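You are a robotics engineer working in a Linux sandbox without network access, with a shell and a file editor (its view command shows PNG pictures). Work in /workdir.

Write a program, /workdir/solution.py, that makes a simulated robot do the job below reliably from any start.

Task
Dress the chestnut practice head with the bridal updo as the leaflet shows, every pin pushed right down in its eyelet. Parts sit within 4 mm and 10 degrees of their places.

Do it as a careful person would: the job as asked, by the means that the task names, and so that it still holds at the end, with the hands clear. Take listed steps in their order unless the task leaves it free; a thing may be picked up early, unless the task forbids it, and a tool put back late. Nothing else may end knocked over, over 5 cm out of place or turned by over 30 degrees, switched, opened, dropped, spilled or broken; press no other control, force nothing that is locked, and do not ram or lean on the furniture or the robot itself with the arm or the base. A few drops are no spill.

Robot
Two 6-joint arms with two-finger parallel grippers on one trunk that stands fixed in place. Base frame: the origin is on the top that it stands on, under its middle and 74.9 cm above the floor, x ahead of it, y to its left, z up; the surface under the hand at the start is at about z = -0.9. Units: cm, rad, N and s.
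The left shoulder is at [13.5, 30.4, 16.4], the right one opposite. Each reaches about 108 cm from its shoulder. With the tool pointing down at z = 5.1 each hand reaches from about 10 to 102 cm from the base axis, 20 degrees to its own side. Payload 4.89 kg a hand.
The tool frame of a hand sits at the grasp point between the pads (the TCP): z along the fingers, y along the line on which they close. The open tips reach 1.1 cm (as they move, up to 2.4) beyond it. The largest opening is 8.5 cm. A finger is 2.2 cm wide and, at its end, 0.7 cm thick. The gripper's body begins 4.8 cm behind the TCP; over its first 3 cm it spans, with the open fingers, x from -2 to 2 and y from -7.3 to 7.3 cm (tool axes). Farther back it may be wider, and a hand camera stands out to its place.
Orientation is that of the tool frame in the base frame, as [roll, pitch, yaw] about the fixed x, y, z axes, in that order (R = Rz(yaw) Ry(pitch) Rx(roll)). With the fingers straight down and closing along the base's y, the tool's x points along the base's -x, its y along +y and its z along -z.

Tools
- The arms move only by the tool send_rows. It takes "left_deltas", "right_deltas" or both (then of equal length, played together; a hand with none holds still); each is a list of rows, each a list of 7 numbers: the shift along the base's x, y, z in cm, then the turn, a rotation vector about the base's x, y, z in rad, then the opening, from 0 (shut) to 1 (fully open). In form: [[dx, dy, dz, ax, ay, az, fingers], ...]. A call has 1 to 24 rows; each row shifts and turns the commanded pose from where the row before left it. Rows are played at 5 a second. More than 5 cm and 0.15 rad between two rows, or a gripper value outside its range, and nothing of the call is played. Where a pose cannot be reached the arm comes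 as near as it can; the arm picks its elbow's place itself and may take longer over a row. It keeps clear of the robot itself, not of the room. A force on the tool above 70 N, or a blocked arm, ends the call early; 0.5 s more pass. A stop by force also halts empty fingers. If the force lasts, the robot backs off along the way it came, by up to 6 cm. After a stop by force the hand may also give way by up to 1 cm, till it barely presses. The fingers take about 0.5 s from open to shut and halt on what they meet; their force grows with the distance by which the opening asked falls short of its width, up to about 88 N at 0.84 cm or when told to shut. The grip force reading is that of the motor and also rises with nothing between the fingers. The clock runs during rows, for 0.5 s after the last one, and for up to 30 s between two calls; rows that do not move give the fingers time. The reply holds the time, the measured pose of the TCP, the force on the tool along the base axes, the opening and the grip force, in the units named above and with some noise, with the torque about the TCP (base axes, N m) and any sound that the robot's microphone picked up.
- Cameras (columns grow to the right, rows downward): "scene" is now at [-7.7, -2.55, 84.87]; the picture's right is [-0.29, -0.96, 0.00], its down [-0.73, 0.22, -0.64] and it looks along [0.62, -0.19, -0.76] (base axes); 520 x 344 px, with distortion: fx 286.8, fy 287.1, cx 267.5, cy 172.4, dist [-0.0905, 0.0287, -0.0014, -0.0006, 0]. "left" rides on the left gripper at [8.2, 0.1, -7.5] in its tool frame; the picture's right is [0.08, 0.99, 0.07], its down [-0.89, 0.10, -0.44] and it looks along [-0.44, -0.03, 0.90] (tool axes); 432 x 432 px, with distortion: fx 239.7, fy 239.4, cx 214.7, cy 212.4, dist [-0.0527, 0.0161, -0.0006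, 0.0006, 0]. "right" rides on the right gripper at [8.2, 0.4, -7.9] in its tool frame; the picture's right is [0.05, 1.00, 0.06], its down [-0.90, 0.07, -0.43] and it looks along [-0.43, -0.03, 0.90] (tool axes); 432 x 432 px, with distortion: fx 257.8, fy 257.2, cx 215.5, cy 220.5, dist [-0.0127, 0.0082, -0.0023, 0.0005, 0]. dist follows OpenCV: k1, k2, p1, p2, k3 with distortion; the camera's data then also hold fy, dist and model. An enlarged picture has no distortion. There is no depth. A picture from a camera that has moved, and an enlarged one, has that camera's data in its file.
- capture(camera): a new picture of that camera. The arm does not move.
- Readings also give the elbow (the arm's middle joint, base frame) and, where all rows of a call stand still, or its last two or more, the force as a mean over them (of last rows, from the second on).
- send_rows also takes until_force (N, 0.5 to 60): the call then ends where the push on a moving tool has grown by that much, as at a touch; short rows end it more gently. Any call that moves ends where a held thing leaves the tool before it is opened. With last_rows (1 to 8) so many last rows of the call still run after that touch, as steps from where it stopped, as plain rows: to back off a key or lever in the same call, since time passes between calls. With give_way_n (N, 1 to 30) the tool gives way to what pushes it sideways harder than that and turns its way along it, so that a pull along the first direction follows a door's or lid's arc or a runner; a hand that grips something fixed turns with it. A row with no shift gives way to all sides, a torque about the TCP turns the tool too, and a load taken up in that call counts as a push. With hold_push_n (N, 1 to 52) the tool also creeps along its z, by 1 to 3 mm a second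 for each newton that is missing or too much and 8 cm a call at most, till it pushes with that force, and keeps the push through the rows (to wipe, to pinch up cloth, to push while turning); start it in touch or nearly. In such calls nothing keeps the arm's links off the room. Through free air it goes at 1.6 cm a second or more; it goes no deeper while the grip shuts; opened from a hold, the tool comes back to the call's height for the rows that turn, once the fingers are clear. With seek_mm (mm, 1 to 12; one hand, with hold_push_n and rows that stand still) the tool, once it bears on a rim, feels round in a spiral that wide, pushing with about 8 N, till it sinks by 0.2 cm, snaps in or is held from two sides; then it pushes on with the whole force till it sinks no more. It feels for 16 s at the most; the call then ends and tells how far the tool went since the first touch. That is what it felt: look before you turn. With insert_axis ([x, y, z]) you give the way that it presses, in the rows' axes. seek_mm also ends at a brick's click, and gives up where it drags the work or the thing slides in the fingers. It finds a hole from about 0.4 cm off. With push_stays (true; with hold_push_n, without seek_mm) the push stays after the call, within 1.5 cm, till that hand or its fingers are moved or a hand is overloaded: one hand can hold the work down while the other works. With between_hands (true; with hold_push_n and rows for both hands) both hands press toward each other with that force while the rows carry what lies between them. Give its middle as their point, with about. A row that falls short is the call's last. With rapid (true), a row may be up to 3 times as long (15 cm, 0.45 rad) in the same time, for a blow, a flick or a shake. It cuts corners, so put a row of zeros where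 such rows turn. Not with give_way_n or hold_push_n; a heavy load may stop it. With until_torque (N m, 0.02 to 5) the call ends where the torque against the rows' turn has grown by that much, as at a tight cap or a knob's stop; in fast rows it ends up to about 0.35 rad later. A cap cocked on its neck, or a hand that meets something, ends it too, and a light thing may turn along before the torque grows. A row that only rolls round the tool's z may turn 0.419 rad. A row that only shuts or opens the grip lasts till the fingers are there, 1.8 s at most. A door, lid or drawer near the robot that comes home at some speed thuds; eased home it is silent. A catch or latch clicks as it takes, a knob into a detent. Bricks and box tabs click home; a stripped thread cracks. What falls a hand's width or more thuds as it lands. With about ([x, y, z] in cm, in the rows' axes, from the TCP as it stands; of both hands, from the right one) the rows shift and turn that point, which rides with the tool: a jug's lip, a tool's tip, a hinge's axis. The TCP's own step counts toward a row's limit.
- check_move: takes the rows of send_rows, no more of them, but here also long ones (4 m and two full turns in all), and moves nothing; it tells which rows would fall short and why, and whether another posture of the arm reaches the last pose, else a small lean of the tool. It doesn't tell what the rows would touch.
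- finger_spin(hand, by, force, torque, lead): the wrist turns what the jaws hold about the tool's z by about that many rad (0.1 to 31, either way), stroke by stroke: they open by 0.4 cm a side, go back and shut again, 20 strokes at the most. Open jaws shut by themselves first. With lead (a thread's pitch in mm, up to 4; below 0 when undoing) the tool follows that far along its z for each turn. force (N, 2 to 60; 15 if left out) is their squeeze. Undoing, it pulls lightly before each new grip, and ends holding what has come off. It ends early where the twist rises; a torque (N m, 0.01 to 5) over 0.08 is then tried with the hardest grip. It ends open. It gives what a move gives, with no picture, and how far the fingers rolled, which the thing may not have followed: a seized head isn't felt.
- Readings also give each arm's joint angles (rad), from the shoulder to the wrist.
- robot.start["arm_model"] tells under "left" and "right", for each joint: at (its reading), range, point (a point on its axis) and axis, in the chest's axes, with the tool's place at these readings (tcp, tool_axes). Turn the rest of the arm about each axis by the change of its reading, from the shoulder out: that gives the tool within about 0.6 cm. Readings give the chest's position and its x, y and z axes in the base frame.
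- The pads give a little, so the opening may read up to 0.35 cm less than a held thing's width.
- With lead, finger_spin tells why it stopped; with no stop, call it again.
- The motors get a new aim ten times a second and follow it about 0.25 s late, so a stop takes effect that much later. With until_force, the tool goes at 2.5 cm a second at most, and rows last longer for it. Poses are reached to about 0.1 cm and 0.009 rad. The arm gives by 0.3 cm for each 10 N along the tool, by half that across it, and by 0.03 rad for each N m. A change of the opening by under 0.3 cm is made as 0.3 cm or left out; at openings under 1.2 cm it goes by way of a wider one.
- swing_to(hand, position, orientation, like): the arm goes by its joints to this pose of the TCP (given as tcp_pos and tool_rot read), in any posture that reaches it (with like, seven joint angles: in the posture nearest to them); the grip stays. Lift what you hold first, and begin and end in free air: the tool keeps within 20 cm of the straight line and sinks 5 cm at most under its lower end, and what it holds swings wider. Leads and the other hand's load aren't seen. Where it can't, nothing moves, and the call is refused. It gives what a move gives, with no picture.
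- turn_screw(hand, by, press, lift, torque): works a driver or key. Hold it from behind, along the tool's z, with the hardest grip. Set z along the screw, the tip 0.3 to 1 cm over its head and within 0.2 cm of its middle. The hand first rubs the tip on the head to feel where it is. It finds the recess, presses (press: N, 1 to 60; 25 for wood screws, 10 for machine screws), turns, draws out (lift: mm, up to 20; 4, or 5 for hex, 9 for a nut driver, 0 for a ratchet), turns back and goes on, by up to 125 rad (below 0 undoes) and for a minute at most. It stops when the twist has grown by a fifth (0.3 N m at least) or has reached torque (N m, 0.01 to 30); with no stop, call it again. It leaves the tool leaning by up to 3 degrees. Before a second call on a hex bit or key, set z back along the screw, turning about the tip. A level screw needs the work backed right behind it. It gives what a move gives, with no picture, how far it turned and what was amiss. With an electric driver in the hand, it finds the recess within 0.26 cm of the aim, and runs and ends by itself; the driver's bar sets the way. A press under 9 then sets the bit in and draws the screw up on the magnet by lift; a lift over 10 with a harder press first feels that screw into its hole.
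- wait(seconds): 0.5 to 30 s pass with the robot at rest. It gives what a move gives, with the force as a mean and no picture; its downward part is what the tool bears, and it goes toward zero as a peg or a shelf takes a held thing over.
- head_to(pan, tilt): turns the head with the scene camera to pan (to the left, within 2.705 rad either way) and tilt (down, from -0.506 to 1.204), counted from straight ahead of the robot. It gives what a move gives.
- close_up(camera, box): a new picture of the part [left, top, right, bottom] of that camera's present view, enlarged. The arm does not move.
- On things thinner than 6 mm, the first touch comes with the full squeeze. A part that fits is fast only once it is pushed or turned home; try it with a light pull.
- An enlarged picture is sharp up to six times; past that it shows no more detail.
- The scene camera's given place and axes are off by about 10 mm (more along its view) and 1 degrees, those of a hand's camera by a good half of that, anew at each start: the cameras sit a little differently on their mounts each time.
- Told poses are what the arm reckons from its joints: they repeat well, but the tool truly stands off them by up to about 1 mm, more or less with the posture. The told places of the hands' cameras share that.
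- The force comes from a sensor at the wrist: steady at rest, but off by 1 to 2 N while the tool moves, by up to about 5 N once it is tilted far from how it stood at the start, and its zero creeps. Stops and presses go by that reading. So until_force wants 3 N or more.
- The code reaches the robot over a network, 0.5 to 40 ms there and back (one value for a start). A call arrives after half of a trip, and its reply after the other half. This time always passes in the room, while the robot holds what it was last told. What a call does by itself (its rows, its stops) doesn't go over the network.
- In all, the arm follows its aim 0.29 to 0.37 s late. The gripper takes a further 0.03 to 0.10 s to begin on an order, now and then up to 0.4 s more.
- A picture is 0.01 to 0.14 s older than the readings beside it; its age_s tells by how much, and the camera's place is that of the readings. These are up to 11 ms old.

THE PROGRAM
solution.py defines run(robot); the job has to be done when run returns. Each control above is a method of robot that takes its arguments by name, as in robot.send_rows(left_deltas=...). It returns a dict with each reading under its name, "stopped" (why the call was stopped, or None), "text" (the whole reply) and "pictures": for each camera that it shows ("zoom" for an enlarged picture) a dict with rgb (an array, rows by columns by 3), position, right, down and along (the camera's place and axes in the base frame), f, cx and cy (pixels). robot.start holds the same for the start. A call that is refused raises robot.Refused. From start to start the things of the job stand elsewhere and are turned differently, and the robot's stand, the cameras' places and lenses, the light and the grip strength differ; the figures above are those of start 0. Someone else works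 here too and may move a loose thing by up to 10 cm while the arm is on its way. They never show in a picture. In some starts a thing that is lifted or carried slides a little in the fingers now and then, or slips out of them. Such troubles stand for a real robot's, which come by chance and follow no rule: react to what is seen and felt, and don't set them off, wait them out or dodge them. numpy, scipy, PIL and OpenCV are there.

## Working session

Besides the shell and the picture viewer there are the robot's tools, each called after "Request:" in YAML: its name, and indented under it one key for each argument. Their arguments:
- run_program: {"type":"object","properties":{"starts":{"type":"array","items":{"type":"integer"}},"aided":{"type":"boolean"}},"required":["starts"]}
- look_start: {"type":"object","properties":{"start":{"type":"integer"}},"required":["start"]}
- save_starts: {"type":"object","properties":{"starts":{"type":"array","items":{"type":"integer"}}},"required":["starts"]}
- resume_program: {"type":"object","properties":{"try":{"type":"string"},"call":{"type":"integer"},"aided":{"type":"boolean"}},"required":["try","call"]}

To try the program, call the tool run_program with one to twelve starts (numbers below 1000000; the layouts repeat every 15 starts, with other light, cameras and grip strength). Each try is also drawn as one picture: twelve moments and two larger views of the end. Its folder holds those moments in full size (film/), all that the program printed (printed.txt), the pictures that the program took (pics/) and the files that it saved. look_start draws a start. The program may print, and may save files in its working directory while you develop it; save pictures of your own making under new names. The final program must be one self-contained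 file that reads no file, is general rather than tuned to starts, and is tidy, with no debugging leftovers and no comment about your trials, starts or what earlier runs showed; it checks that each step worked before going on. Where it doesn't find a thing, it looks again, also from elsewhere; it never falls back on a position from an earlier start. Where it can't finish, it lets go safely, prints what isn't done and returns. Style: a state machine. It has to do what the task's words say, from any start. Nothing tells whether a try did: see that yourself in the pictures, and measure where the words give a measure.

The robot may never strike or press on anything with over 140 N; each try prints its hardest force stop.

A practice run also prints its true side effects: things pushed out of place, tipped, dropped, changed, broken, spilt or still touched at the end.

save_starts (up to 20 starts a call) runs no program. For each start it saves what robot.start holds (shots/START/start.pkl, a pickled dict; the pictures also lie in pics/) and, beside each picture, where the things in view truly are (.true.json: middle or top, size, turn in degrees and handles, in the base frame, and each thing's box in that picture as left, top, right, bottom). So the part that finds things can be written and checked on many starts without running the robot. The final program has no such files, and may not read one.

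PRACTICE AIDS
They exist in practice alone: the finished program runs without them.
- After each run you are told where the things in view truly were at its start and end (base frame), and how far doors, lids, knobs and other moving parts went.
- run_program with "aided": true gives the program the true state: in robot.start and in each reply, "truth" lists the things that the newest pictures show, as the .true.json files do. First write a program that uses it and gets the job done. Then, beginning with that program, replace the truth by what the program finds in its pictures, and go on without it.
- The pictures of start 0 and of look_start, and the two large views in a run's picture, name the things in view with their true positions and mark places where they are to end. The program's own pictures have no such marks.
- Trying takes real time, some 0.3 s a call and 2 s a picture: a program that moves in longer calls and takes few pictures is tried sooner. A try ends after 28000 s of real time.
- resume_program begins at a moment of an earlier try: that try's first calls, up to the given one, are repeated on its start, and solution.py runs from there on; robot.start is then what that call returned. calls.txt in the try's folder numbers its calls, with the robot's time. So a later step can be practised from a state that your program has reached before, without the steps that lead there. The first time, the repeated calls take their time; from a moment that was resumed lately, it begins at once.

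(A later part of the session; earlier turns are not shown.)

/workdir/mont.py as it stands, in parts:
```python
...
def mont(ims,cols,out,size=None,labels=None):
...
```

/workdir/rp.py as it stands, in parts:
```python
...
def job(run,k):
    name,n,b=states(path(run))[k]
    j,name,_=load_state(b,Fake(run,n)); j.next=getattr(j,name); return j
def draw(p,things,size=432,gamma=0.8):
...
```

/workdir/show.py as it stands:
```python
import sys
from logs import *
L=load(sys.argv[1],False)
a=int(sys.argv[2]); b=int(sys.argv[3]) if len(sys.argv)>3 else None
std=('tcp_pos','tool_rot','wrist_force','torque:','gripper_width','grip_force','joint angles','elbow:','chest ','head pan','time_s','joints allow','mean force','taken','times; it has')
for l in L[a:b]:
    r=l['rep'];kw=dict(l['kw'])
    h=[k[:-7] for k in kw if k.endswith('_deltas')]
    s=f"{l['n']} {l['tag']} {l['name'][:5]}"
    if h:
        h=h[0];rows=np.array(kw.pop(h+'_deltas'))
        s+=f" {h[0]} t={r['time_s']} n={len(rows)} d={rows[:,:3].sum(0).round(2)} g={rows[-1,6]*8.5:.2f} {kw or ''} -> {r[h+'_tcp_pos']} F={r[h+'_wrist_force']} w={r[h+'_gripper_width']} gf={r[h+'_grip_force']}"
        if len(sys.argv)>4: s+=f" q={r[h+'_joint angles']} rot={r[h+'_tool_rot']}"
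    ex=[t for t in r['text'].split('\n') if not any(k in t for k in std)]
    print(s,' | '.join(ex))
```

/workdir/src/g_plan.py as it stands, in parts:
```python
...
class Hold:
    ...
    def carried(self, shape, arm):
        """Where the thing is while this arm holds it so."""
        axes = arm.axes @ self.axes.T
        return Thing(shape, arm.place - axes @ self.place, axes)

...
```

```bash
cd /workdir && cat src/f_arm.py src/g_bench.py
```

```text
# ---------------------------------------------------------------- one arm

def sights_round(elevations, count):
    """Lines of sight from all round, looking down by the given angles."""
    bearings, elevations = grid(np.arange(count) * 2 * np.pi / count, elevations)
    return heading(bearings) * np.cos(elevations)[:, None] - UP * np.sin(elevations)[:, None]


class Arm:
    """Moves one arm round the obstacles and works its gripper and camera."""

    def __init__(self, robot, hand, surroundings):
        self.robot, self.hand, self.surroundings = robot, hand, surroundings
        self.linkage = Linkage(robot.start["arm_model"][hand], np.array(robot.start["chest position"]))
        self.partner = self.haven = None
        self.load = np.zeros((0, 4))
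        self.fix, self.palette = np.zeros(6), Palette()
        self.random = np.random.default_rng(0)
        self._read(robot.start)
        self.grip = min(self.opening, MAX_OPENING)
        self.lens = {k: v for k, v in robot.start["pictures"][hand].items() if k != "rgb"}
        first = Picture(robot.start["pictures"][hand], self.fix)
        self.picture_size = first.size
        self.mount_place = (first.place - self.place) @ self.axes
        self.mount_axes = self.axes.T @ first.axes

    def _read(self, reply):
        self.place = np.array(reply[self.hand + "_tcp_pos"], float)
        self.axes = Rotation.from_euler("xyz", reply[self.hand + "_tool_rot"]).as_matrix()
        self.force = np.array(reply[self.hand + "_wrist_force"], float)
        self.opening = float(reply[self.hand + "_gripper_width"])
        self.squeeze = float(reply[self.hand + "_grip_force"])
        self.posture = self.linkage.solve(self.place, self.axes)[0]
        self.stopped = reply["stopped"]
        self.settled = False

    # -- what is in the way

    def body(self, spare=1.8):
        """This arm as obstacles; with nothing to spare, the fingers are left out."""
        centres, radii = hand_balls(self.opening, False)
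        kept = centres[:, 2] < (np.inf if spare else -1.5)
        links, link_radii = self.linkage.balls(self.posture)
        return [Balls(self.place + centres[kept] @ self.axes.T, radii[kept] + spare),
                *map(Balls, np.array_split(links, 2), np.array_split(link_radii + spare, 2))]

    def fingers(self):
        """The fingers as obstacles to a view."""
        middles = [(0, side * (self.opening / 2 + 0.6), tip_reach(self.opening) - 3) for side in (-1, 1)]
        return [Box(self.place + self.axes @ middle, self.axes, (2 * FINGER_HALF_WIDTH, 1.2, 6)) for middle in middles]

    def gaps(self, postures, obstacles, opening=None):
        """The arm's clearance in each posture: roughly with its load, or to the fingertips at a given opening."""
        if opening is None:
            centres, radii = hand_balls(self.opening, False)
            centres, radii, enough = np.vstack([centres, self.load[:, :3]]), np.r_[radii, self.load[:, 3]], 4.0
        else:
            centres, radii = hand_balls(opening, True)
            radii, enough = radii + 0.3 * (radii > 0), 1.2
        links, link_radii = self.linkage.balls(postures)
        gaps = clearance(links, link_radii, obstacles) / (1 if opening is None else 4)
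        gaps[self.linkage.folded(postures)] = -9.0
        free = np.flatnonzero(gaps > (-3 if opening is None else -0.8))
        places, axes = self.linkage.pose(postures[free])
        hand = places[:, None] + centres @ axes.transpose(0, 2, 1)
        gaps[free] = np.minimum(gaps[free], clearance(hand, radii, obstacles, enough))
        return gaps

    def rate(self, places, axes, obstacles, opening=None):
        """Postures and clearances for tool poses; a pose out of reach has a clearance of minus infinity."""
        postures, reached = self.linkage.solve(places, axes)
        gaps = np.full(len(postures), -np.inf)
        gaps[reached] = self.gaps(postures[reached], obstacles, opening)
        return postures, gaps

    def effort(self, postures):
        return norm((postures - self.posture) * Linkage.WEIGHT)

    # -- planning

    def _route(self, goal, margin=1.5):
        """Postures that lead from here to the goal, clear of everything, or None."""
        obstacles = self.surroundings() + self.partner.body()
        ends = np.stack([self.posture, goal])
        end_gaps = self.gaps(ends, obstacles) - 0.15

        def free(a, b):
            steps = np.linspace(a, b, int(norm((b - a) * Linkage.WEIGHT) / 0.05) + 2)
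            leeway = (end_gaps + 2.5 * norm((steps[:, None] - ends) * Linkage.WEIGHT)).min(1)
            return bool(np.all(self.gaps(steps, obstacles) >= np.minimum(margin, leeway)))

        if free(*ends):
            return list(ends)
        route = self._grow_trees(ends, free)
        if route is None:
            return None
        route = [q for a, b in zip(route, route[1:]) for q in (a, (a + b) / 2)] + [goal]
        short, at = [route[0]], 0
        while at < len(route) - 1:
            at = next(k for k in range(len(route) - 1, at, -1) if k == at + 1 or free(route[at], route[k]))
            short.append(route[at])
        return short

    def _grow_trees(self, ends, free):
        """Grows a random tree of free postures from each end until the two join."""
        trees = [[[ends[0]]], [[ends[1]]]]
        spread = np.array([0.25, 0.3, 0.4, 0.5, 0.4, 0.4])
        for step in range(1200):
            near, far = trees[step % 2], trees[1 - step % 2]
            aim = ends[0] + (ends[1] - ends[0]) * self.random.uniform(-0.1, 1.1) + self.random.normal(size=6) * spread
            aim = np.clip(aim - [0, 0.25, 0, 0, 0, 0], Linkage.LOW, Linkage.HIGH)
            branch = min(near, key=lambda b: norm((b[-1] - aim) * Linkage.WEIGHT))
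            stride = self.random.uniform(0.15, 1.0) / norm((aim - branch[-1]) * Linkage.WEIGHT)
            new = branch[-1] + (aim - branch[-1]) * min(1.0, stride)
            if not free(branch[-1], new):
                continue
            near.append(branch + [new])
            facing = min(far, key=lambda b: norm((b[-1] - new) * Linkage.WEIGHT))
            if free(new, facing[-1]):
                route = near[-1] + facing[::-1]
                return route if step % 2 == 0 else route[::-1]
        return None

    # -- moving

    def _play(self, rows, **options):
        for first in range(0, len(rows), 24):
            batch = [[float(v) for v in row] for row in rows[first:first + 24]]
            reply = self.robot.send_rows(**{self.hand + "_deltas": batch}, **options)
            self._read(reply)
            if self.stopped:
                break
        return reply

    def _row(self, shift=(0, 0, 0), rotation=(0, 0, 0)):
        return [*shift, *rotation, np.clip(self.grip / MAX_OPENING, 0, 1)]

    def travel(self, goal, insist=True):
        """Goes to a posture through free air. If this arm insists, the other one makes room where it has to."""
        pace, self.haven = 0.65 if len(self.load) else 0.9, None
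        for _ in range(3):
            route = self.gaps(goal[None], self.partner.body())[0] > 1.4 and self._route(goal)
            if not route and insist and not len(self.partner.load):
                self.partner.park(insist=False)
                route = self._route(goal)
            if not route:
                raise Setback(f"the {self.hand} arm finds no free way")
            dense = np.vstack([np.linspace(a, b, 200) for a, b in zip(route, route[1:])])
            places, axes = self.linkage.pose(dense)
            turns = Rotation.from_matrix(axes[1:] @ axes[:-1].transpose(0, 2, 1)).magnitude()
            spent = np.r_[0, np.cumsum(np.maximum(norm(np.diff(places, axis=0)) / 5, turns / 0.15))] / pace
            speeds = np.r_[0.4, np.ones(int(spent[-1]) + 1), 0.4]
            marks = np.r_[0, np.cumsum(speeds)] * spent[-1] / speeds.sum()
            places, axes = self.linkage.pose(np.stack([np.interp(marks, spent, q) for q in dense.T], 1))
            turns = Rotation.from_matrix(axes[1:] @ axes[:-1].transpose(0, 2, 1)).as_rotvec()
            self._play([self._row(s, t) for s, t in zip(np.diff(places, axis=0), turns)])
            if self.stopped:
                raise Mislaid(f"the {self.hand} arm was stopped: {self.stopped}")
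            if norm(self.place - places[-1]) < 1.0:
                return
        raise Setback(f"the {self.hand} arm fell short")

    def go_to(self, place, axes):
        self.travel(self.linkage.solve(place, axes)[0])

    def park(self, insist=True):
        self.travel(np.array([0.9 * np.sign(self.linkage.base[1]), -0.1, 1.45, 1.35, 0, 0]), insist)

    def slide(self, place, axes=None, step=0.5, until_force=5.0):
        """Goes straight to a pose, `step` cm a row. Returns whether it got there without meeting that force."""
        shift, self.haven = place - self.place, self.place if self.haven is None else self.haven
        rotation = np.zeros(3) if axes is None else turn_between(self.axes, axes)
        count = int(max(norm(shift) / step, norm(rotation) / 0.06)) + 1
        self._play([self._row(shift / count, rotation / count)] * count, until_force=until_force)
        return not self.stopped

    def back_off(self):
        """Returns to where the last way through free air ended."""
        if self.haven is not None:
            self.slide(self.haven, until_force=15)

        self.grip = float(np.clip(opening, 0, MAX_OPENING))
        self._play([self._row()])

    def grips(self):
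        """Whether something keeps the fingers apart."""
        return self.squeeze > 2.5 and self.opening > 0.07

    # -- looking

    def camera_pose(self, place, axes):
        """Where the camera truly is when the tool is at this pose."""
        return (place + axes @ (self.mount_place + self.mount_axes @ self.fix[:3]),
                axes @ self.mount_axes @ Rotation.from_rotvec(self.fix[3:]).as_matrix())

    def viewpoints(self, target, sights, distances, aim=(0.0, -0.2)):
        """Free postures that see the target along the given lines of sight, at `aim` (tangents) in the picture.

        Returns the postures and, for each, the index of its line of sight.
        """
        index, rolls = grid(np.arange(len(sights)), np.arange(0, 2 * np.pi, np.pi / 9))
        eye, eye_axes = self.camera_pose(np.zeros(3), np.eye(3))
        line = eye_axes @ unit([*aim, 1.0])
        frames = np.array([np.stack([*across(s), s], 1) for s in sights])
        axes = frames[index] @ turn(UP, rolls) @ np.stack([*across(line), line])
        places = target - (sights * np.reshape(distances, (-1, 1)))[index] - axes @ eye
        postures, gaps = self.rate(places, axes, self.surroundings() + self.partner.body())
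        good = (gaps > 1.5) & (postures[:, 2] > 0.35)
        return postures[good], index[good]

    def look_from(self, eye, target):
        """Brings the camera as near as it can to this view."""
        sights = np.vstack([unit(target - eye), sights_round((0.85, 1.05, 1.25, 1.45), 16)])
        postures, index = self.viewpoints(target, sights, norm(target - eye), (0, -0.3))
        if not len(postures):
            raise Setback(f"the {self.hand} camera gets no view of the table")
        self.travel(postures[np.argmin(self.effort(postures) + 10 * angle_between(sights[index], sights[0]))])

    def best_view(self, points, blockers, elevations, distances, earlier=(), spoilt=()):
        """The posture that best shows the points, and its flaw.

        It looks from another side than the earlier pictures, and against another background than the spoilt ones.
        """
        target = points.mean(0)
        sights = np.tile(sights_round(elevations, 16), (len(distances), 1))
        distances = np.repeat(distances, len(sights) // len(distances))
        eyes = target - sights * distances[:, None]
        flaws = np.mean([ramp(in_sight(eyes, point, blockers), 0.45, -0.1) for point in points], 0)
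        for picture in earlier:
            apart = norm(np.cross(sights, unit(target - picture.place)))
            flaws = flaws + 0.8 * ramp(apart, 0.75, 0.2) ** 2
        for picture in spoilt:
            flaws = flaws + 0.8 * ramp(np.abs(wrap(bearing(sights) - bearing(target - picture.place))), 0.35, 0.2)
        postures, index = self.viewpoints(target, sights, distances)
        if not len(postures):
            return None, np.inf
        best = np.argmin(self.effort(postures) + (20 * flaws + 0.1 * distances)[index])
        return postures[best], flaws[index[best]]

    def settle(self):
        """Lets the arm come fully to rest."""
        if not self.settled:
            self._play([self._row()] * 2)
            self.settled = True

    def mask_fingers(self, picture):
        for side in (-1, 1):
            picture.mask(self.place + finger_corners(self.opening, side, 0.1) @ self.axes.T)

    def enlarge(self, box):
        self.settle()
        reply = self.robot.close_up(camera=self.hand, box=[int(round(v)) for v in box])
        picture = Picture(reply["pictures"]["zoom"], self.fix, self.palette)
        self.mask_fingers(picture)
        self.partner.mask_fingers(picture)
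        return picture

    def close_up(self, target, width):
        """An enlarged picture, about `width` cm wide at the target."""
        eye, eye_axes = self.camera_pose(self.place, self.axes)
        local = (target - eye) @ eye_axes
        depth, lens, size = max(local[2], 1.0), self.lens, self.picture_size
        flat = local[:2] / depth
        k1, k2 = lens["dist"][:2] if lens.get("dist") is not None else (0, 0)
        pixel = lens["f"] * flat * (1 + k1 * (flat @ flat) + k2 * (flat @ flat) ** 2) + [lens["cx"], lens["cy"]]
        half = np.clip(width / 2 * lens["f"] / depth, size.min() / 12, size.min() / 2 - 1)
        pixel = np.clip(pixel, half, size - half)
        return self.enlarge([*(pixel - half), *(pixel + half)])

    def overview(self):
        """Two pictures that cover the part of the view that is free of the fingers."""
        width, side = self.picture_size[0], 0.6 * self.picture_size[1]
        return [self.enlarge([left, 0, left + side, side]) for left in (0, width - side)]

# ---------------------------------------------------------------- what is known of the work

STEPS = ("bun", "ring") + ("pearl",) * 4 + ("blossom",) * 4 + ("curl",) * 5 + ("rose",)
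HEAD_HEIGHT = 23.05


class Bench:
    """The table, the head, and the things on them. `top` is the top of the head's stub."""

    def __init__(self, foot, direction):
        self.direction = direction
        self.fittings, self.loose, self.worn, self.trouble_spots = [], [], [], []
        table = turn(UP, direction)
        self.unseen = [Box(foot + table @ [-33, -34, 14], table, [26, 56, 30]), Cylinder(foot, foot + 26 * UP, 10, 3),
                       Box([75, 0, 8], np.eye(3), [84, 160, 17])]
        self.set_head(foot + 22 * UP, 1.0)

    def set_head(self, top, scale):
        """The head and all the parts share one scale."""
        self.top, self.scale, self.kit = top, scale, kit(scale)
        self.head, self.floor = Thing(self.kit["head"], top), top[2] - HEAD_HEIGHT * scale

    def things(self, without=None):
        return [thing for thing in [self.head] + self.fittings + self.loose + self.worn if thing is not without]

    def obstacles(self, without=None, give=0.0):
        """The table and then all the rest; all but the table, the leaflet and the updo may be brushed by `give`."""
        found = [Box([60, 0, self.floor - 10], np.eye(3), [300, 300, 20])] + self.unseen
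        for thing in self.things(without):
            yields = give and thing.name != "leaflet" and thing not in self.worn
            found += [Yielding(obstacle, give) if yields else obstacle for obstacle in thing.obstacles()]
        return found

    def at(self, offsets):
        """Places from the middle of the head's foot: away from the robot, to the left and up."""
        return np.r_[self.top[:2], self.floor] + np.asarray(offsets, float) @ turn(UP, self.direction).T

    def area(self, step, ahead=(-36, 16), left=(-58, 58)):
        return self.at(np.stack(grid(np.arange(*ahead, step), np.arange(*left, step), 0), 1))

    def room(self, points, without=None, enough=4.0):
        """How far the points are from the things on the table."""
        return clearance(points[:, None], np.zeros(1), self.obstacles(without)[1:], enough)

    def troubles(self, thing):
        """How often something has gone wrong with a part that lay where this one lies."""
        return sum(norm(spot - thing.centre) < 2 for spot in self.trouble_spots)

    def on_table(self, hoop):
        return Thing(hoop.shape, np.r_[hoop.centre[:2], self.floor - hoop.shape.bottom], hoop.axes)

    # -- taking stock

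    def wanted(self):
        """The steps that are still to do."""
        names = [thing.name for thing in self.worn]
        return [name for k, name in enumerate(STEPS) if STEPS[:k].count(name) >= names.count(name)]

    def next_parts(self):
        return [thing for thing in self.loose if thing.name == self.wanted()[0]]

    def missing(self):
        names = [thing.name for thing in self.loose]
        return [name for name in dict.fromkeys(self.wanted()) if names.count(name) < self.wanted().count(name)]

    def take_stock(self, pictures):
        """Finds everything on the table anew, but for the leaflet, which stays where it was first seen."""
        leaflet = self.fittings[0] if self.fittings else find_leaflet(pictures, self.area(2, (-44, -20), (-46, -16)), self.direction)
        if leaflet is None:
            raise Mislaid("the leaflet was not found")
        mask_above(pictures, [leaflet], self.floor + 2.5)
        self.unseen, self.fittings, self.loose = [], [leaflet], []
        places = self.area(1.0)
        for name in {"bun", "ring"} & set(self.wanted()):
            hoop = find_hoop(self.kit[name], pictures, places[self.room(places + UP) > 2])
            self.loose += [self.on_table(hoop)] if hoop else []
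        self.fittings += find_holders(pictures, places[self.room(places + UP) > 1.2], self.scale)
        for name in ("rose", "blossom", "curl", "pearl"):
            if name in self.wanted():
                self._find_pins(self.kit[name], pictures, self.wanted().count(name))

    def _find_pins(self, shape, pictures, count):
        places = self.area(0.55, (-48, 17))
        points = [places + UP]
        for holder in self.fittings[1:]:
            near = places[holder.obstacles()[0].distance(places) < 2]
            points += [near + z * UP for z in np.arange(1.7, 4.4 * self.scale - shape.collar, 0.7)]
        points = np.vstack(points)
        obstacles = self.obstacles()[1:]
        heads = find_pin_heads(shape, pictures, points[self.room(points, enough=1.0) > 0.3], obstacles)
        if shape.name == "rose":
            stems = 2 * self.scale * all_ways(150)
            heads.sort(key=lambda head: -head[1] - 2 * fused(pictures, "stem", head[0] + stems).max())
        found = []
        for near, likeness in heads:
            if sum(merit > 1.2 for merit, _ in found) < count and all(norm((near - pin.centre)[:2]) > 1.4 for _, pin in found):
                views = sorted(showing(pictures, near, obstacles), key=lambda picture: picture.depth(near))[:5]
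                pin = fit_pin(shape, near, views, self.floor)
                head, shaft = pin.share(views, shape.bulk), pin.share(views, shape.pieces[:1])
                only_a_blossom = shape.name == "rose" and head < 0.62
                found.append((likeness + head + 0.6 * shaft - 0.45 * only_a_blossom, pin))
        pins = [pin for merit, pin in sorted(found, key=lambda item: -item[0]) if merit > 0.75]
        self.loose += [pin for k, pin in enumerate(pins) if all(norm(pin.centre - p.centre) > 1.3 for p in pins[:k])][:count]

    def locate(self, part, pictures):
        """The loose part as close pictures of it show it; a pin may have rolled a little."""
        if isinstance(part.shape, Hoop):
            return self.on_table(fit_hoop(part.shape, part.centre, pictures))
        points = part.centre + np.stack(grid(*[np.arange(-3.2, 3.3, 0.4)] * 2, np.arange(-1.6, 1.3, 0.4)), 1)
        points = points[(points[:, 2] > self.floor + 0.4) & (self.room(points, part, 1.0) > 0.3)]
        heads = find_pin_heads(part.shape, pictures, points, self.obstacles(part)[1:]) or [(part.centre, 0)]
        near, _ = max(heads, key=lambda head: head[1] - 0.08 * norm(head[0] - part.centre))
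        return fit_pin(part.shape, near, pictures, self.floor)

    # -- where the parts belong

    def hoop_seat(self, name):
        below = {"bun": 0.7, "ring": 2.2}[name] * self.scale
        return Thing(self.kit[name], self.top - below * UP, turn(UP, self.direction + np.pi / 2))

    def bearer(self, name):
        """The worn thing whose eyelets take such a pin."""
        return self.head if name == "rose" else self.worn[0 if name == "curl" else 1]

    def vacant(self, eyelets):
        return np.array([all(norm((eyelet - pin.centre)[:2]) > 1.5 for pin in self.worn[2:]) for eyelet in eyelets])

    def seats(self):
        """The free places of the next part, as things in their final poses, and how far it sinks into them."""
        shape = self.kit[self.wanted()[0]]
        if isinstance(shape, Hoop):
            return [self.hoop_seat(shape.name)], {"bun": 2.4, "ring": 4.25}[shape.name] * self.scale
        eyelets = self.bearer(shape.name).landmarks()
        if shape.name in ("pearl", "blossom"):
            square = np.abs(wrap(bearing(eyelets - self.top) - self.direction, np.pi / 2)) < np.pi / 8
            eyelets = eyelets[square == (shape.name == "pearl")]
        return [Thing(shape, eyelet - shape.collar * UP) for eyelet in eyelets[self.vacant(eyelets)]], shape.collar - shape.bottom

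    def correction(self, seat):
        """The level shift that brings a pin's eyelet, and the bun or ring with it, to its proper place, if that pays."""
        hoop = self.bearer(seat.name)
        if self.vacant(hoop.landmarks()).sum() < 4:
            return np.zeros(3)
        shift = min((self.hoop_seat(hoop.name).landmarks() - seat.centre) * [1, 1, 0], key=norm)
        return min(norm(shift), 0.6) * unit(shift) * (norm(shift) > 0.22)

    def move_worn(self, hoop, seen):
        """Takes note of where a worn hoop truly is; its pins go with it."""
        for pin in self.worn[2:]:
            if self.bearer(pin.name) is hoop:
                pin.centre = seen.centre + (pin.centre - hoop.centre) @ hoop.axes @ seen.axes.T
        hoop.centre, hoop.axes = seen.centre, seen.axes
```

```bash
cd /workdir && cat rp.py; sed -n '95,190p' runs/036_start29/trace.txt | cut -c1-200; ls runs/036_start29
```

```text
"""offline replay of a logged try"""
import sys,os,glob,pickle,numpy as np,cv2
from logs import load
from mont import mont
ns={'__name__':'solx'}
for f in sorted(glob.glob('/workdir/'+os.environ.get('SRC','src')+'/[a-h]_*.py'))+['/workdir/src/dbg.py','/workdir/src/dbg2.py']: exec(compile(open(f).read(),f,'exec'),ns)
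globals().update({k:v for k,v in ns.items() if not k.startswith('__') and k!='run'})
np.set_printoptions(precision=2,suppress=True,linewidth=200)
_L={}
def log(run):
    if run not in _L: _L[run]=load(path(run),False)
    return _L[run]
def path(run): return run if '/' in run else '/workdir/runs/'+run.replace('_','_start')
class Fake:
    class Refused(Exception): pass
    def __init__(s,run,n): s.L=log(run); s.n=n; s.start=s.L[0]['rep']
    def __getattr__(s,name):
        def call(**kw):
            # skip or repeat moves so that pictures stay in step
            if name=='close_up':
                while s.L[s.n]['name']!=name: s.n+=1
            elif s.L[s.n]['name']=='close_up':
                k=s.n
                while s.L[k]['name']=='close_up': k-=1
                return s.L[k]['rep']
            l=s.L[s.n]; s.n+=1; r=dict(l['rep'])
            r['pictures']={c:dict(p,rgb=cv2.imdecode(np.frombuffer(p['rgb'],np.uint8),1)[:,:,::-1].copy()) for c,p in r['pictures'].items()}
            return r
        return call
def job(run,k):
    name,n,b=states(path(run))[k]
    j,name,_=load_state(b,Fake(run,n)); j.next=getattr(j,name); return j
def draw(p,things,size=432,gamma=0.8):
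    im=cv2.resize((255*(p.rgb[:,:,::-1]/255)**gamma).astype(np.uint8),(size,size),interpolation=cv2.INTER_CUBIC); k=size/p.size[0]
    for t,col in zip(things,[(0,255,0),(255,0,255),(255,255,0),(0,0,255)]*20):
        for t in (t if isinstance(t,list) else [t]):
            if p.depth(t.centre)<3: continue
            for piece in t.shape.pieces:
                for x in piece.outline(t.centre[None],t.axes[None],p)[0][0]:
                    if np.all(np.abs(x)<5000): cv2.circle(im,tuple(int(v) for v in (x+.5)*k),1,col,-1)
    return im
def overlay(pictures,things,cols=4,size=380,labels=None):
    mont([draw(p,things,size) for p in pictures],min(cols,len(pictures)),'/workdir/tmp/a.png',(size,size),labels or ['']*len(pictures))
def rerun(run,k,spy=None):
    """replays state k; returns the job and the results of the spied function"""
    j=job(run,k); R=[]
    if spy:
        f=ns[spy]
        def g(*a,**kw): r=f(*a,**kw); R.append((r,a)); return r
        ns[spy]=g
    try: j.result=j.next().__name__
    except Setback as e: j.result=str(e)
    finally:
        if spy: ns[spy]=f
    return j,R
def topmap(b,marks=(),k=5,extra=()):
    im=np.full((85*k,140*k,3),255,np.uint8); px=lambda p:np.stack([(70-p[...,1])*k,(112-p[...,0])*k],-1).astype(np.int32)
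    col=dict(head=(60,60,130),leaflet=(200,200,200),holder=(120,190,230),bun=(50,80,160),ring=(140,170,210),pearl=(200,120,0),blossom=(220,0,220),curl=(0,0,0),rose=(0,0,255))
    for t in b.things():
        for pc in t.shape.pieces[:1] if not isinstance(t.shape,Pin) else t.shape.pieces:
            d=pc.discs; s=t.centre+(d[:,None,:3]+d[:,None,3:]*heading(np.arange(16)*np.pi/8)).reshape(-1,3)@t.axes.T
            cv2.fillConvexPoly(im,cv2.convexHull(px(s)),col[t.name])
        if t.name=='holder': cv2.putText(im,'%.0f'%t.shape.size[2],tuple(px(t.centre).tolist()),0,.4,(0,90,0))
    for m in marks: cv2.circle(im,tuple(px(np.array(m)).tolist()),3*k,(0,200,0),2)
    for c,r in extra: cv2.circle(im,tuple(px(c).tolist()),int(r*k),(255,100,0),1)
    for y in (-42,42): cv2.line(im,tuple(px(np.array([27,y])).tolist()),tuple(px(np.array([32,y])).tolist()),(0,0,0),3)
    return im
def loose():
    """replay without moves: every picture is simply the next logged one"""
    Arm.travel=lambda s,*a,**k:None; Arm.settle=lambda s:None; Arm.set_grip=lambda s,o:None
    if not hasattr(Arm,'_enl'): Arm._enl=Arm.enlarge
    def enlarge(s,box):
        R=s.robot; n=R.n
        while R.L[n]['name']!='close_up': n+=1
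        k=n
        while R.L[k]['name']=='close_up': k-=1
        for a in (s,s.partner): a._read(R.L[k]['rep'])
        return Arm._enl(s if R.L[n]['kw']['camera']==s.hand else s.partner,box)
    Arm.enlarge=enlarge
[93] plan n=721 t=None cpu=0.2 right direct=True cost 3.2 slant 60
[94] pick n=721 t=1167.8 cpu=0.0 w 1.83 of 2.67 gf 23.9
[95] carry n=730 t=1179.7 cpu=0.0 
[96] align n=733 t=1209.6 cpu=0.4 
[97] align n=746 t=None cpu=0.5 off [ 0.16 -0.43  4.01] axis [-0.03  0.03  1.  ] short 1.21 shares [0.   0.34 0.77 0.62]
[98] lower n=758 t=1231.6 cpu=0.0 
[99] align n=762 t=None cpu=0.6 off [-0.22 -0.33  3.44] axis [ 0.04 -0.01  1.  ] short 0.66 shares [0.   0.82 0.9  0.88]
[100] lower n=777 t=1259.8 cpu=0.0 
[101] press n=783 t=1269.8 cpu=0.1 proud 0.03
[102] inspect n=787 t=None cpu=0.3 curl [ 83.34 -19.63   1.18] [ 0.88  0.48 -0.01]
[103] plan n=793 t=None cpu=0.6 right direct=False cost 5.2 slant 100
[104] pick n=793 t=1293.7 cpu=0.0 w 1.83 of 2.67 gf 22.1
[105] carry n=802 t=1298.2 cpu=0.0 
[106] lay_down n=803 t=1305.5 cpu=0.0 curl [ 54.97 -19.85   1.36] [-0.5   0.87  0.  ]
[107] inspect n=807 t=None cpu=0.3 curl [ 53.78 -37.81   1.23] [-0.91  0.41 -0.  ]
[108] plan n=813 t=None cpu=0.3 left direct=True cost 3.9 slant 70
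[109] pick n=813 t=1337.7 cpu=0.1 w 1.8 of 2.67 gf 26.9
[110] carry n=824 t=1345.1 cpu=0.0 
[111] align n=826 t=None cpu=0.3 off [-0.04 -0.04  3.87] axis [-0.04 -0.02  1.  ] short 0.66 shares [0.07 0.41 0.65]
[112] lower n=835 t=1363.0 cpu=0.0 
[113] align n=839 t=None cpu=0.5 off [0.08 0.22 3.7 ] axis [ 0.05 -0.    1.  ] short 0.66 shares [0.1  0.65 0.02 0.79]
[114] lower n=854 t=1386.0 cpu=0.0 
[115] align n=858 t=None cpu=0.4 off [-0.17  0.09  3.71] axis [ 0.02 -0.    1.  ] short 0.66 shares [0.11 0.78 0.   0.68]
[116] lower n=870 t=1404.8 cpu=0.0 
[117] align n=874 t=None cpu=0.5 off [-0.1   0.06  3.66] axis [-0.04  0.02  1.  ] short 0.66 shares [0.13 0.68 0.   0.73]
[118] lower n=886 t=1423.7 cpu=0.0 
Setback in align: the curl does not go in.
[119] align n=890 t=1444.5 cpu=0.5 
[120] recover n=907 t=1445.6 cpu=0.0 
[121] set_aside n=908 t=1445.6 cpu=0.1 
Setback in carry: the left arm was stopped: stopped in row 19 (left hand): the held thing left the tool; the commanded pose is now the measured one.
[122] carry n=908 t=1449.9 cpu=0.0 
[123] recover n=909 t=1451.0 cpu=0.0 
[124] survey n=910 t=None cpu=5.5 scale 1.036 top [70.36 -5.34 23.87] dir -1.5 fittings 3
[125] inspect n=962 t=None cpu=0.3 curl [ 54.98 -19.92   1.28] [-0.5   0.86  0.02]
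[126] plan n=968 t=None cpu=0.3 right direct=True cost 2.1 slant 50
[127] pick n=968 t=1542.4 cpu=0.0 w 1.83 of 2.67 gf 23.5
[128] carry n=977 t=1549.5 cpu=0.1 
[129] align n=979 t=1578.2 cpu=0.4 
[130] align n=992 t=None cpu=0.6 off [-0.11 -0.01  3.76] axis [0. 0. 1.] short 0.66 shares [0.   0.   0.86 0.08]
[131] lower n=1007 t=1606.5 cpu=0.0 
[132] align n=1011 t=None cpu=0.5 off [ 0.03 -0.07  3.59] axis [ 0.02 -0.02  1.  ] short 0.66 shares [0.   0.77 0.73 0.72]
[133] lower n=1026 t=1629.6 cpu=0.0 
[134] align n=1030 t=None cpu=0.5 off [0.05 0.03 3.73] axis [0.01 0.   1.  ] short 1.21 shares [0.   0.75 0.83 0.61]
[135] lower n=1045 t=1655.5 cpu=0.0 
[136] align n=1049 t=None cpu=0.5 off [ 0.03 -0.06  3.72] axis [-0.01  0.    1.  ] short 0.66 shares [0.   0.   0.79 0.8 ]
Setback in lower: the curl does not go in.
[137] lower n=1064 t=1680.9 cpu=0.0 
[138] recover n=1068 t=1683.7 cpu=0.0 
[139] set_aside n=1070 t=1683.7 cpu=0.1 
[140] carry n=1070 t=1689.1 cpu=0.0 
[141] lay_down n=1071 t=1696.3 cpu=0.0 curl [43.88 16.4   1.44] [ 0.5  -0.87 -0.  ]
[142] inspect n=1075 t=None cpu=0.3 curl [43.86 16.37  1.3 ] [ 0.49 -0.87 -0.  ]
[143] plan n=1081 t=None cpu=0.3 right direct=True cost 2.0 slant 50
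[144] pick n=1081 t=1718.2 cpu=0.0 w 1.83 of 2.67 gf 23.6
[145] carry n=1090 t=1727.5 cpu=0.0 
[146] align n=1092 t=1757.0 cpu=0.4 
[147] align n=1105 t=None cpu=0.6 off [-0.25 -0.13  3.74] axis [0.03 0.01 1.  ] short 0.66 shares [0.   0.64 0.78 0.24]
[148] lower n=1120 t=1786.4 cpu=0.0 
[149] align n=1124 t=None cpu=0.6 off [ 0.1  -0.03  3.68] axis [ 0.01 -0.    1.  ] short 0.66 shares [0.   0.75 0.55 0.58]
[150] lower n=1139 t=1808.2 cpu=0.0 
[151] align n=1143 t=None cpu=0.5 off [-0.06  0.02  3.74] axis [ 0.   -0.02  1.  ] short 0.66 shares [0.   0.55 0.86 0.24]
[152] lower n=1155 t=1826.6 cpu=0.0 
[153] align n=1159 t=None cpu=0.5 off [-0.06  0.02  3.68] axis [ 0.   -0.01  1.  ] short 0.66 shares [0.   0.78 0.71 0.66]
Setback in lower: the curl does not go in.
[154] lower n=1174 t=1851.6 cpu=0.0 
[155] recover n=1178 t=1854.4 cpu=0.0 
[156] set_aside n=1180 t=1854.4 cpu=0.1 
[157] carry n=1180 t=1862.2 cpu=0.1 
[158] lay_down n=1182 t=1868.9 cpu=0.0 curl [43.91 16.37  1.49] [ 0.5  -0.87 -0.  ]
[159] inspect n=1186 t=None cpu=0.3 curl [63.71  7.55  1.3 ] [-0.21  0.98 -0.02]
[160] plan n=1192 t=None cpu=0.3 left direct=True cost 2.1 slant 40
[161] pick n=1192 t=1898.0 cpu=0.2 w 1.8 of 2.67 gf 27.0
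[162] carry n=1202 t=1906.0 cpu=0.0 
[163] align n=1204 t=1920.6 cpu=0.3 
[164] align n=1212 t=None cpu=0.6 off [-0.02  0.02  3.67] axis [-0.01  0.02  1.  ] short 0.10 shares [0.65 0.79 0.2 ]
[165] lower n=1226 t=1950.7 cpu=0.0 
[166] align n=1230 t=None cpu=0.7 off [-0.04  0.01  3.85] axis [0.02 0.01 1.  ] short 0.10 shares [0.65 0.83 0.68]
[167] lower n=1239 t=1967.3 cpu=0.0 
[168] align n=1243 t=None cpu=0.9 off [-0.02 -0.08  3.75] axis [-0.01 -0.01  1.  ] short 0.10 shares [0.66 0.79 0.  ]
[169] lower n=1255 t=1993.3 cpu=0.0 
[170] align n=1259 t=None cpu=0.7 off [-0.04 -0.04  3.72] axis [-0.01 -0.02  1.  ] short 0.66 shares [0.68 0.8  0.  ]
Setback in lower: the curl does not go in.
[171] lower n=1273 t=2019.9 cpu=0.0 
[172] recover n=1277 t=2022.7 cpu=0.0 
[173] set_aside n=1279 t=2022.7 cpu=0.1 
Setback in carry: the left arm was stopped: stopped in row 19 (left hand): the held thing left the tool; the commanded pose is now the measured one.
[174] carry n=1279 t=2027.1 cpu=0.0 
[175] recover n=1280 t=2028.2 cpu=0.0 
[176] survey n=1281 t=None cpu=5.9 scale 1.036 top [70.36 -5.34 23.87] dir -1.5 fittings 3
[177] inspect n=1333 t=None cpu=0.3 curl [65.94 19.07  0.87] [ 0.  0. -1.]
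[178] plan n=1339 t=None cpu=1.7 left direct=False cost 6.3 slant 120
[179] pick n=1339 t=2122.8 cpu=0.1 w 1.88 of 2.67 gf 24.9
Setback in carry: the left arm was stopped: stopped in row 24 (left hand): the held thing left the tool; the commanded pose is now the measured one.
[180] carry n=1348 t=2128.6 cpu=0.0 
[181] recover n=1349 t=2129.7 cpu=0.0 
calls.txt
film
film.png
log00.pkl
log01.pkl
log02.pkl
log03.pkl
log04.pkl
log05.pkl
log06.pkl
log07.pkl
log08.pkl
log09.pkl
log10.pkl
log11.pkl
log12.pkl
log13.pkl
pics
printed.txt
solution.py
states00.pkl
states01.pkl
states02.pkl
states03.pkl
states04.pkl
trace.txt
```

```bash
cd /workdir && cat > t16.py <<'E'
from rp import *
run='036_29'
ims=[];lab=[]
for k in (17,98,100,112,116,133,165):
    j=job(run,k); b=j.bench
    th=[b.worn[0]]
    if j.hold: th+= [j.hold.carried(j.part.shape,j.arm)]; print(k,'seat',j.seat.centre-b.top, j.arm.hand)
    for v in j.views[-2:]:
        ims.append(draw(v,th,380)); lab.append(str(k))
mont(ims,4,'tmp/a.png',(380,380),lab)
E
python t16.py; python show.py runs/036_start29 835 839 | cut -c1-250; python show.py runs/036_start29 1226 1230 | cut -c1-250;  python show.py runs/036_start29 758 762 | cut -c1-250
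```

```text
98 seat [-3.04  1.14  1.82] right
100 seat [-3.04  1.14  1.82] right
112 seat [3.01 1.19 1.83] left
116 seat [3.01 1.19 1.83] left
133 seat [3.01 1.19 1.83] right
165 seat [3.01 1.19 1.83] left
835 112 lower send_ l t=1359.7 n=2 d=[-0.04  0.02 -0.48] g=1.47 {'until_force': 5.0} -> [72.77, -2.34, 29.59] F=[-0.2, 2.4, -2.1] w=1.8 gf=27.3 
836 112 lower send_ l t=1360.5 n=1 d=[ 0.    0.04 -0.42] g=1.47 {'until_force': 5.0} -> [72.77, -2.33, 29.14] F=[-0.4, 3.3, -1.7] w=1.8 gf=26.6 
837 112 lower send_ l t=1361.9 n=10 d=[ 0.    0.03 -1.17] g=1.47 {'until_force': 3} -> [72.77, -2.32, 29.04] F=[-0.2, 2.9, -0.8] w=1.8 gf=27.2 stopped in row 4 (left hand): the force on the tool changed by as much as was asked; the commanded pose now
838 112 lower send_ l t=1363.0 n=2 d=[0.   0.02 0.83] g=1.47 {'until_force': 15} -> [72.74, -2.33, 29.85] F=[-0.1, 2.6, -2.4] w=1.8 gf=26.8 
1226 165 lower send_ l t=1947.0 n=2 d=[ 0.12 -0.12 -0.27] g=1.47 {'until_force': 5.0} -> [72.59, -5.27, 30.87] F=[1.4, -0.4, 0.3] w=1.8 gf=26.9 
1227 165 lower send_ l t=1947.9 n=1 d=[ 0.08  0.1  -0.38] g=1.47 {'until_force': 5.0} -> [72.71, -5.16, 30.53] F=[1.7, 0.1, 0.8] w=1.8 gf=27.1 
1228 165 lower send_ l t=1949.6 n=11 d=[-0.04 -0.01 -1.24] g=1.47 {'until_force': 3} -> [72.72, -5.19, 30.2] F=[1.5, -0.5, 1.4] w=1.8 gf=27.3 stopped in row 6 (left hand): the force on the tool changed by as much as was asked; the commanded pose now 
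1229 165 lower send_ l t=1950.7 n=2 d=[-0.05  0.02  0.99] g=1.47 {'until_force': 15} -> [72.72, -5.1, 31.14] F=[1.0, -0.4, 0.8] w=1.8 gf=27.0 
758 98 lower send_ r t=1228.2 n=3 d=[-0.02  0.63 -0.53] g=1.47 {'until_force': 5.0} -> [65.84, -3.36, 29.93] F=[0.2, -2.7, -0.6] w=1.83 gf=23.5 
759 98 lower send_ r t=1229.1 n=1 d=[ 0.03  0.06 -0.4 ] g=1.47 {'until_force': 5.0} -> [65.92, -3.25, 29.5] F=[0.1, -2.3, -0.9] w=1.83 gf=24.0 
760 98 lower send_ r t=1230.5 n=10 d=[-0.05 -0.05 -1.17] g=1.47 {'until_force': 3} -> [65.88, -3.24, 29.39] F=[0.0, -2.1, -0.8] w=1.83 gf=23.9 stopped in row 4 (right hand): the force on the tool changed by as much as was asked; the commanded pose no
761 98 lower send_ r t=1231.6 n=2 d=[-0.01 -0.06  0.84] g=1.47 {'until_force': 15} -> [65.9, -3.35, 30.27] F=[0.8, -1.8, -1.9] w=1.83 gf=23.7 
```

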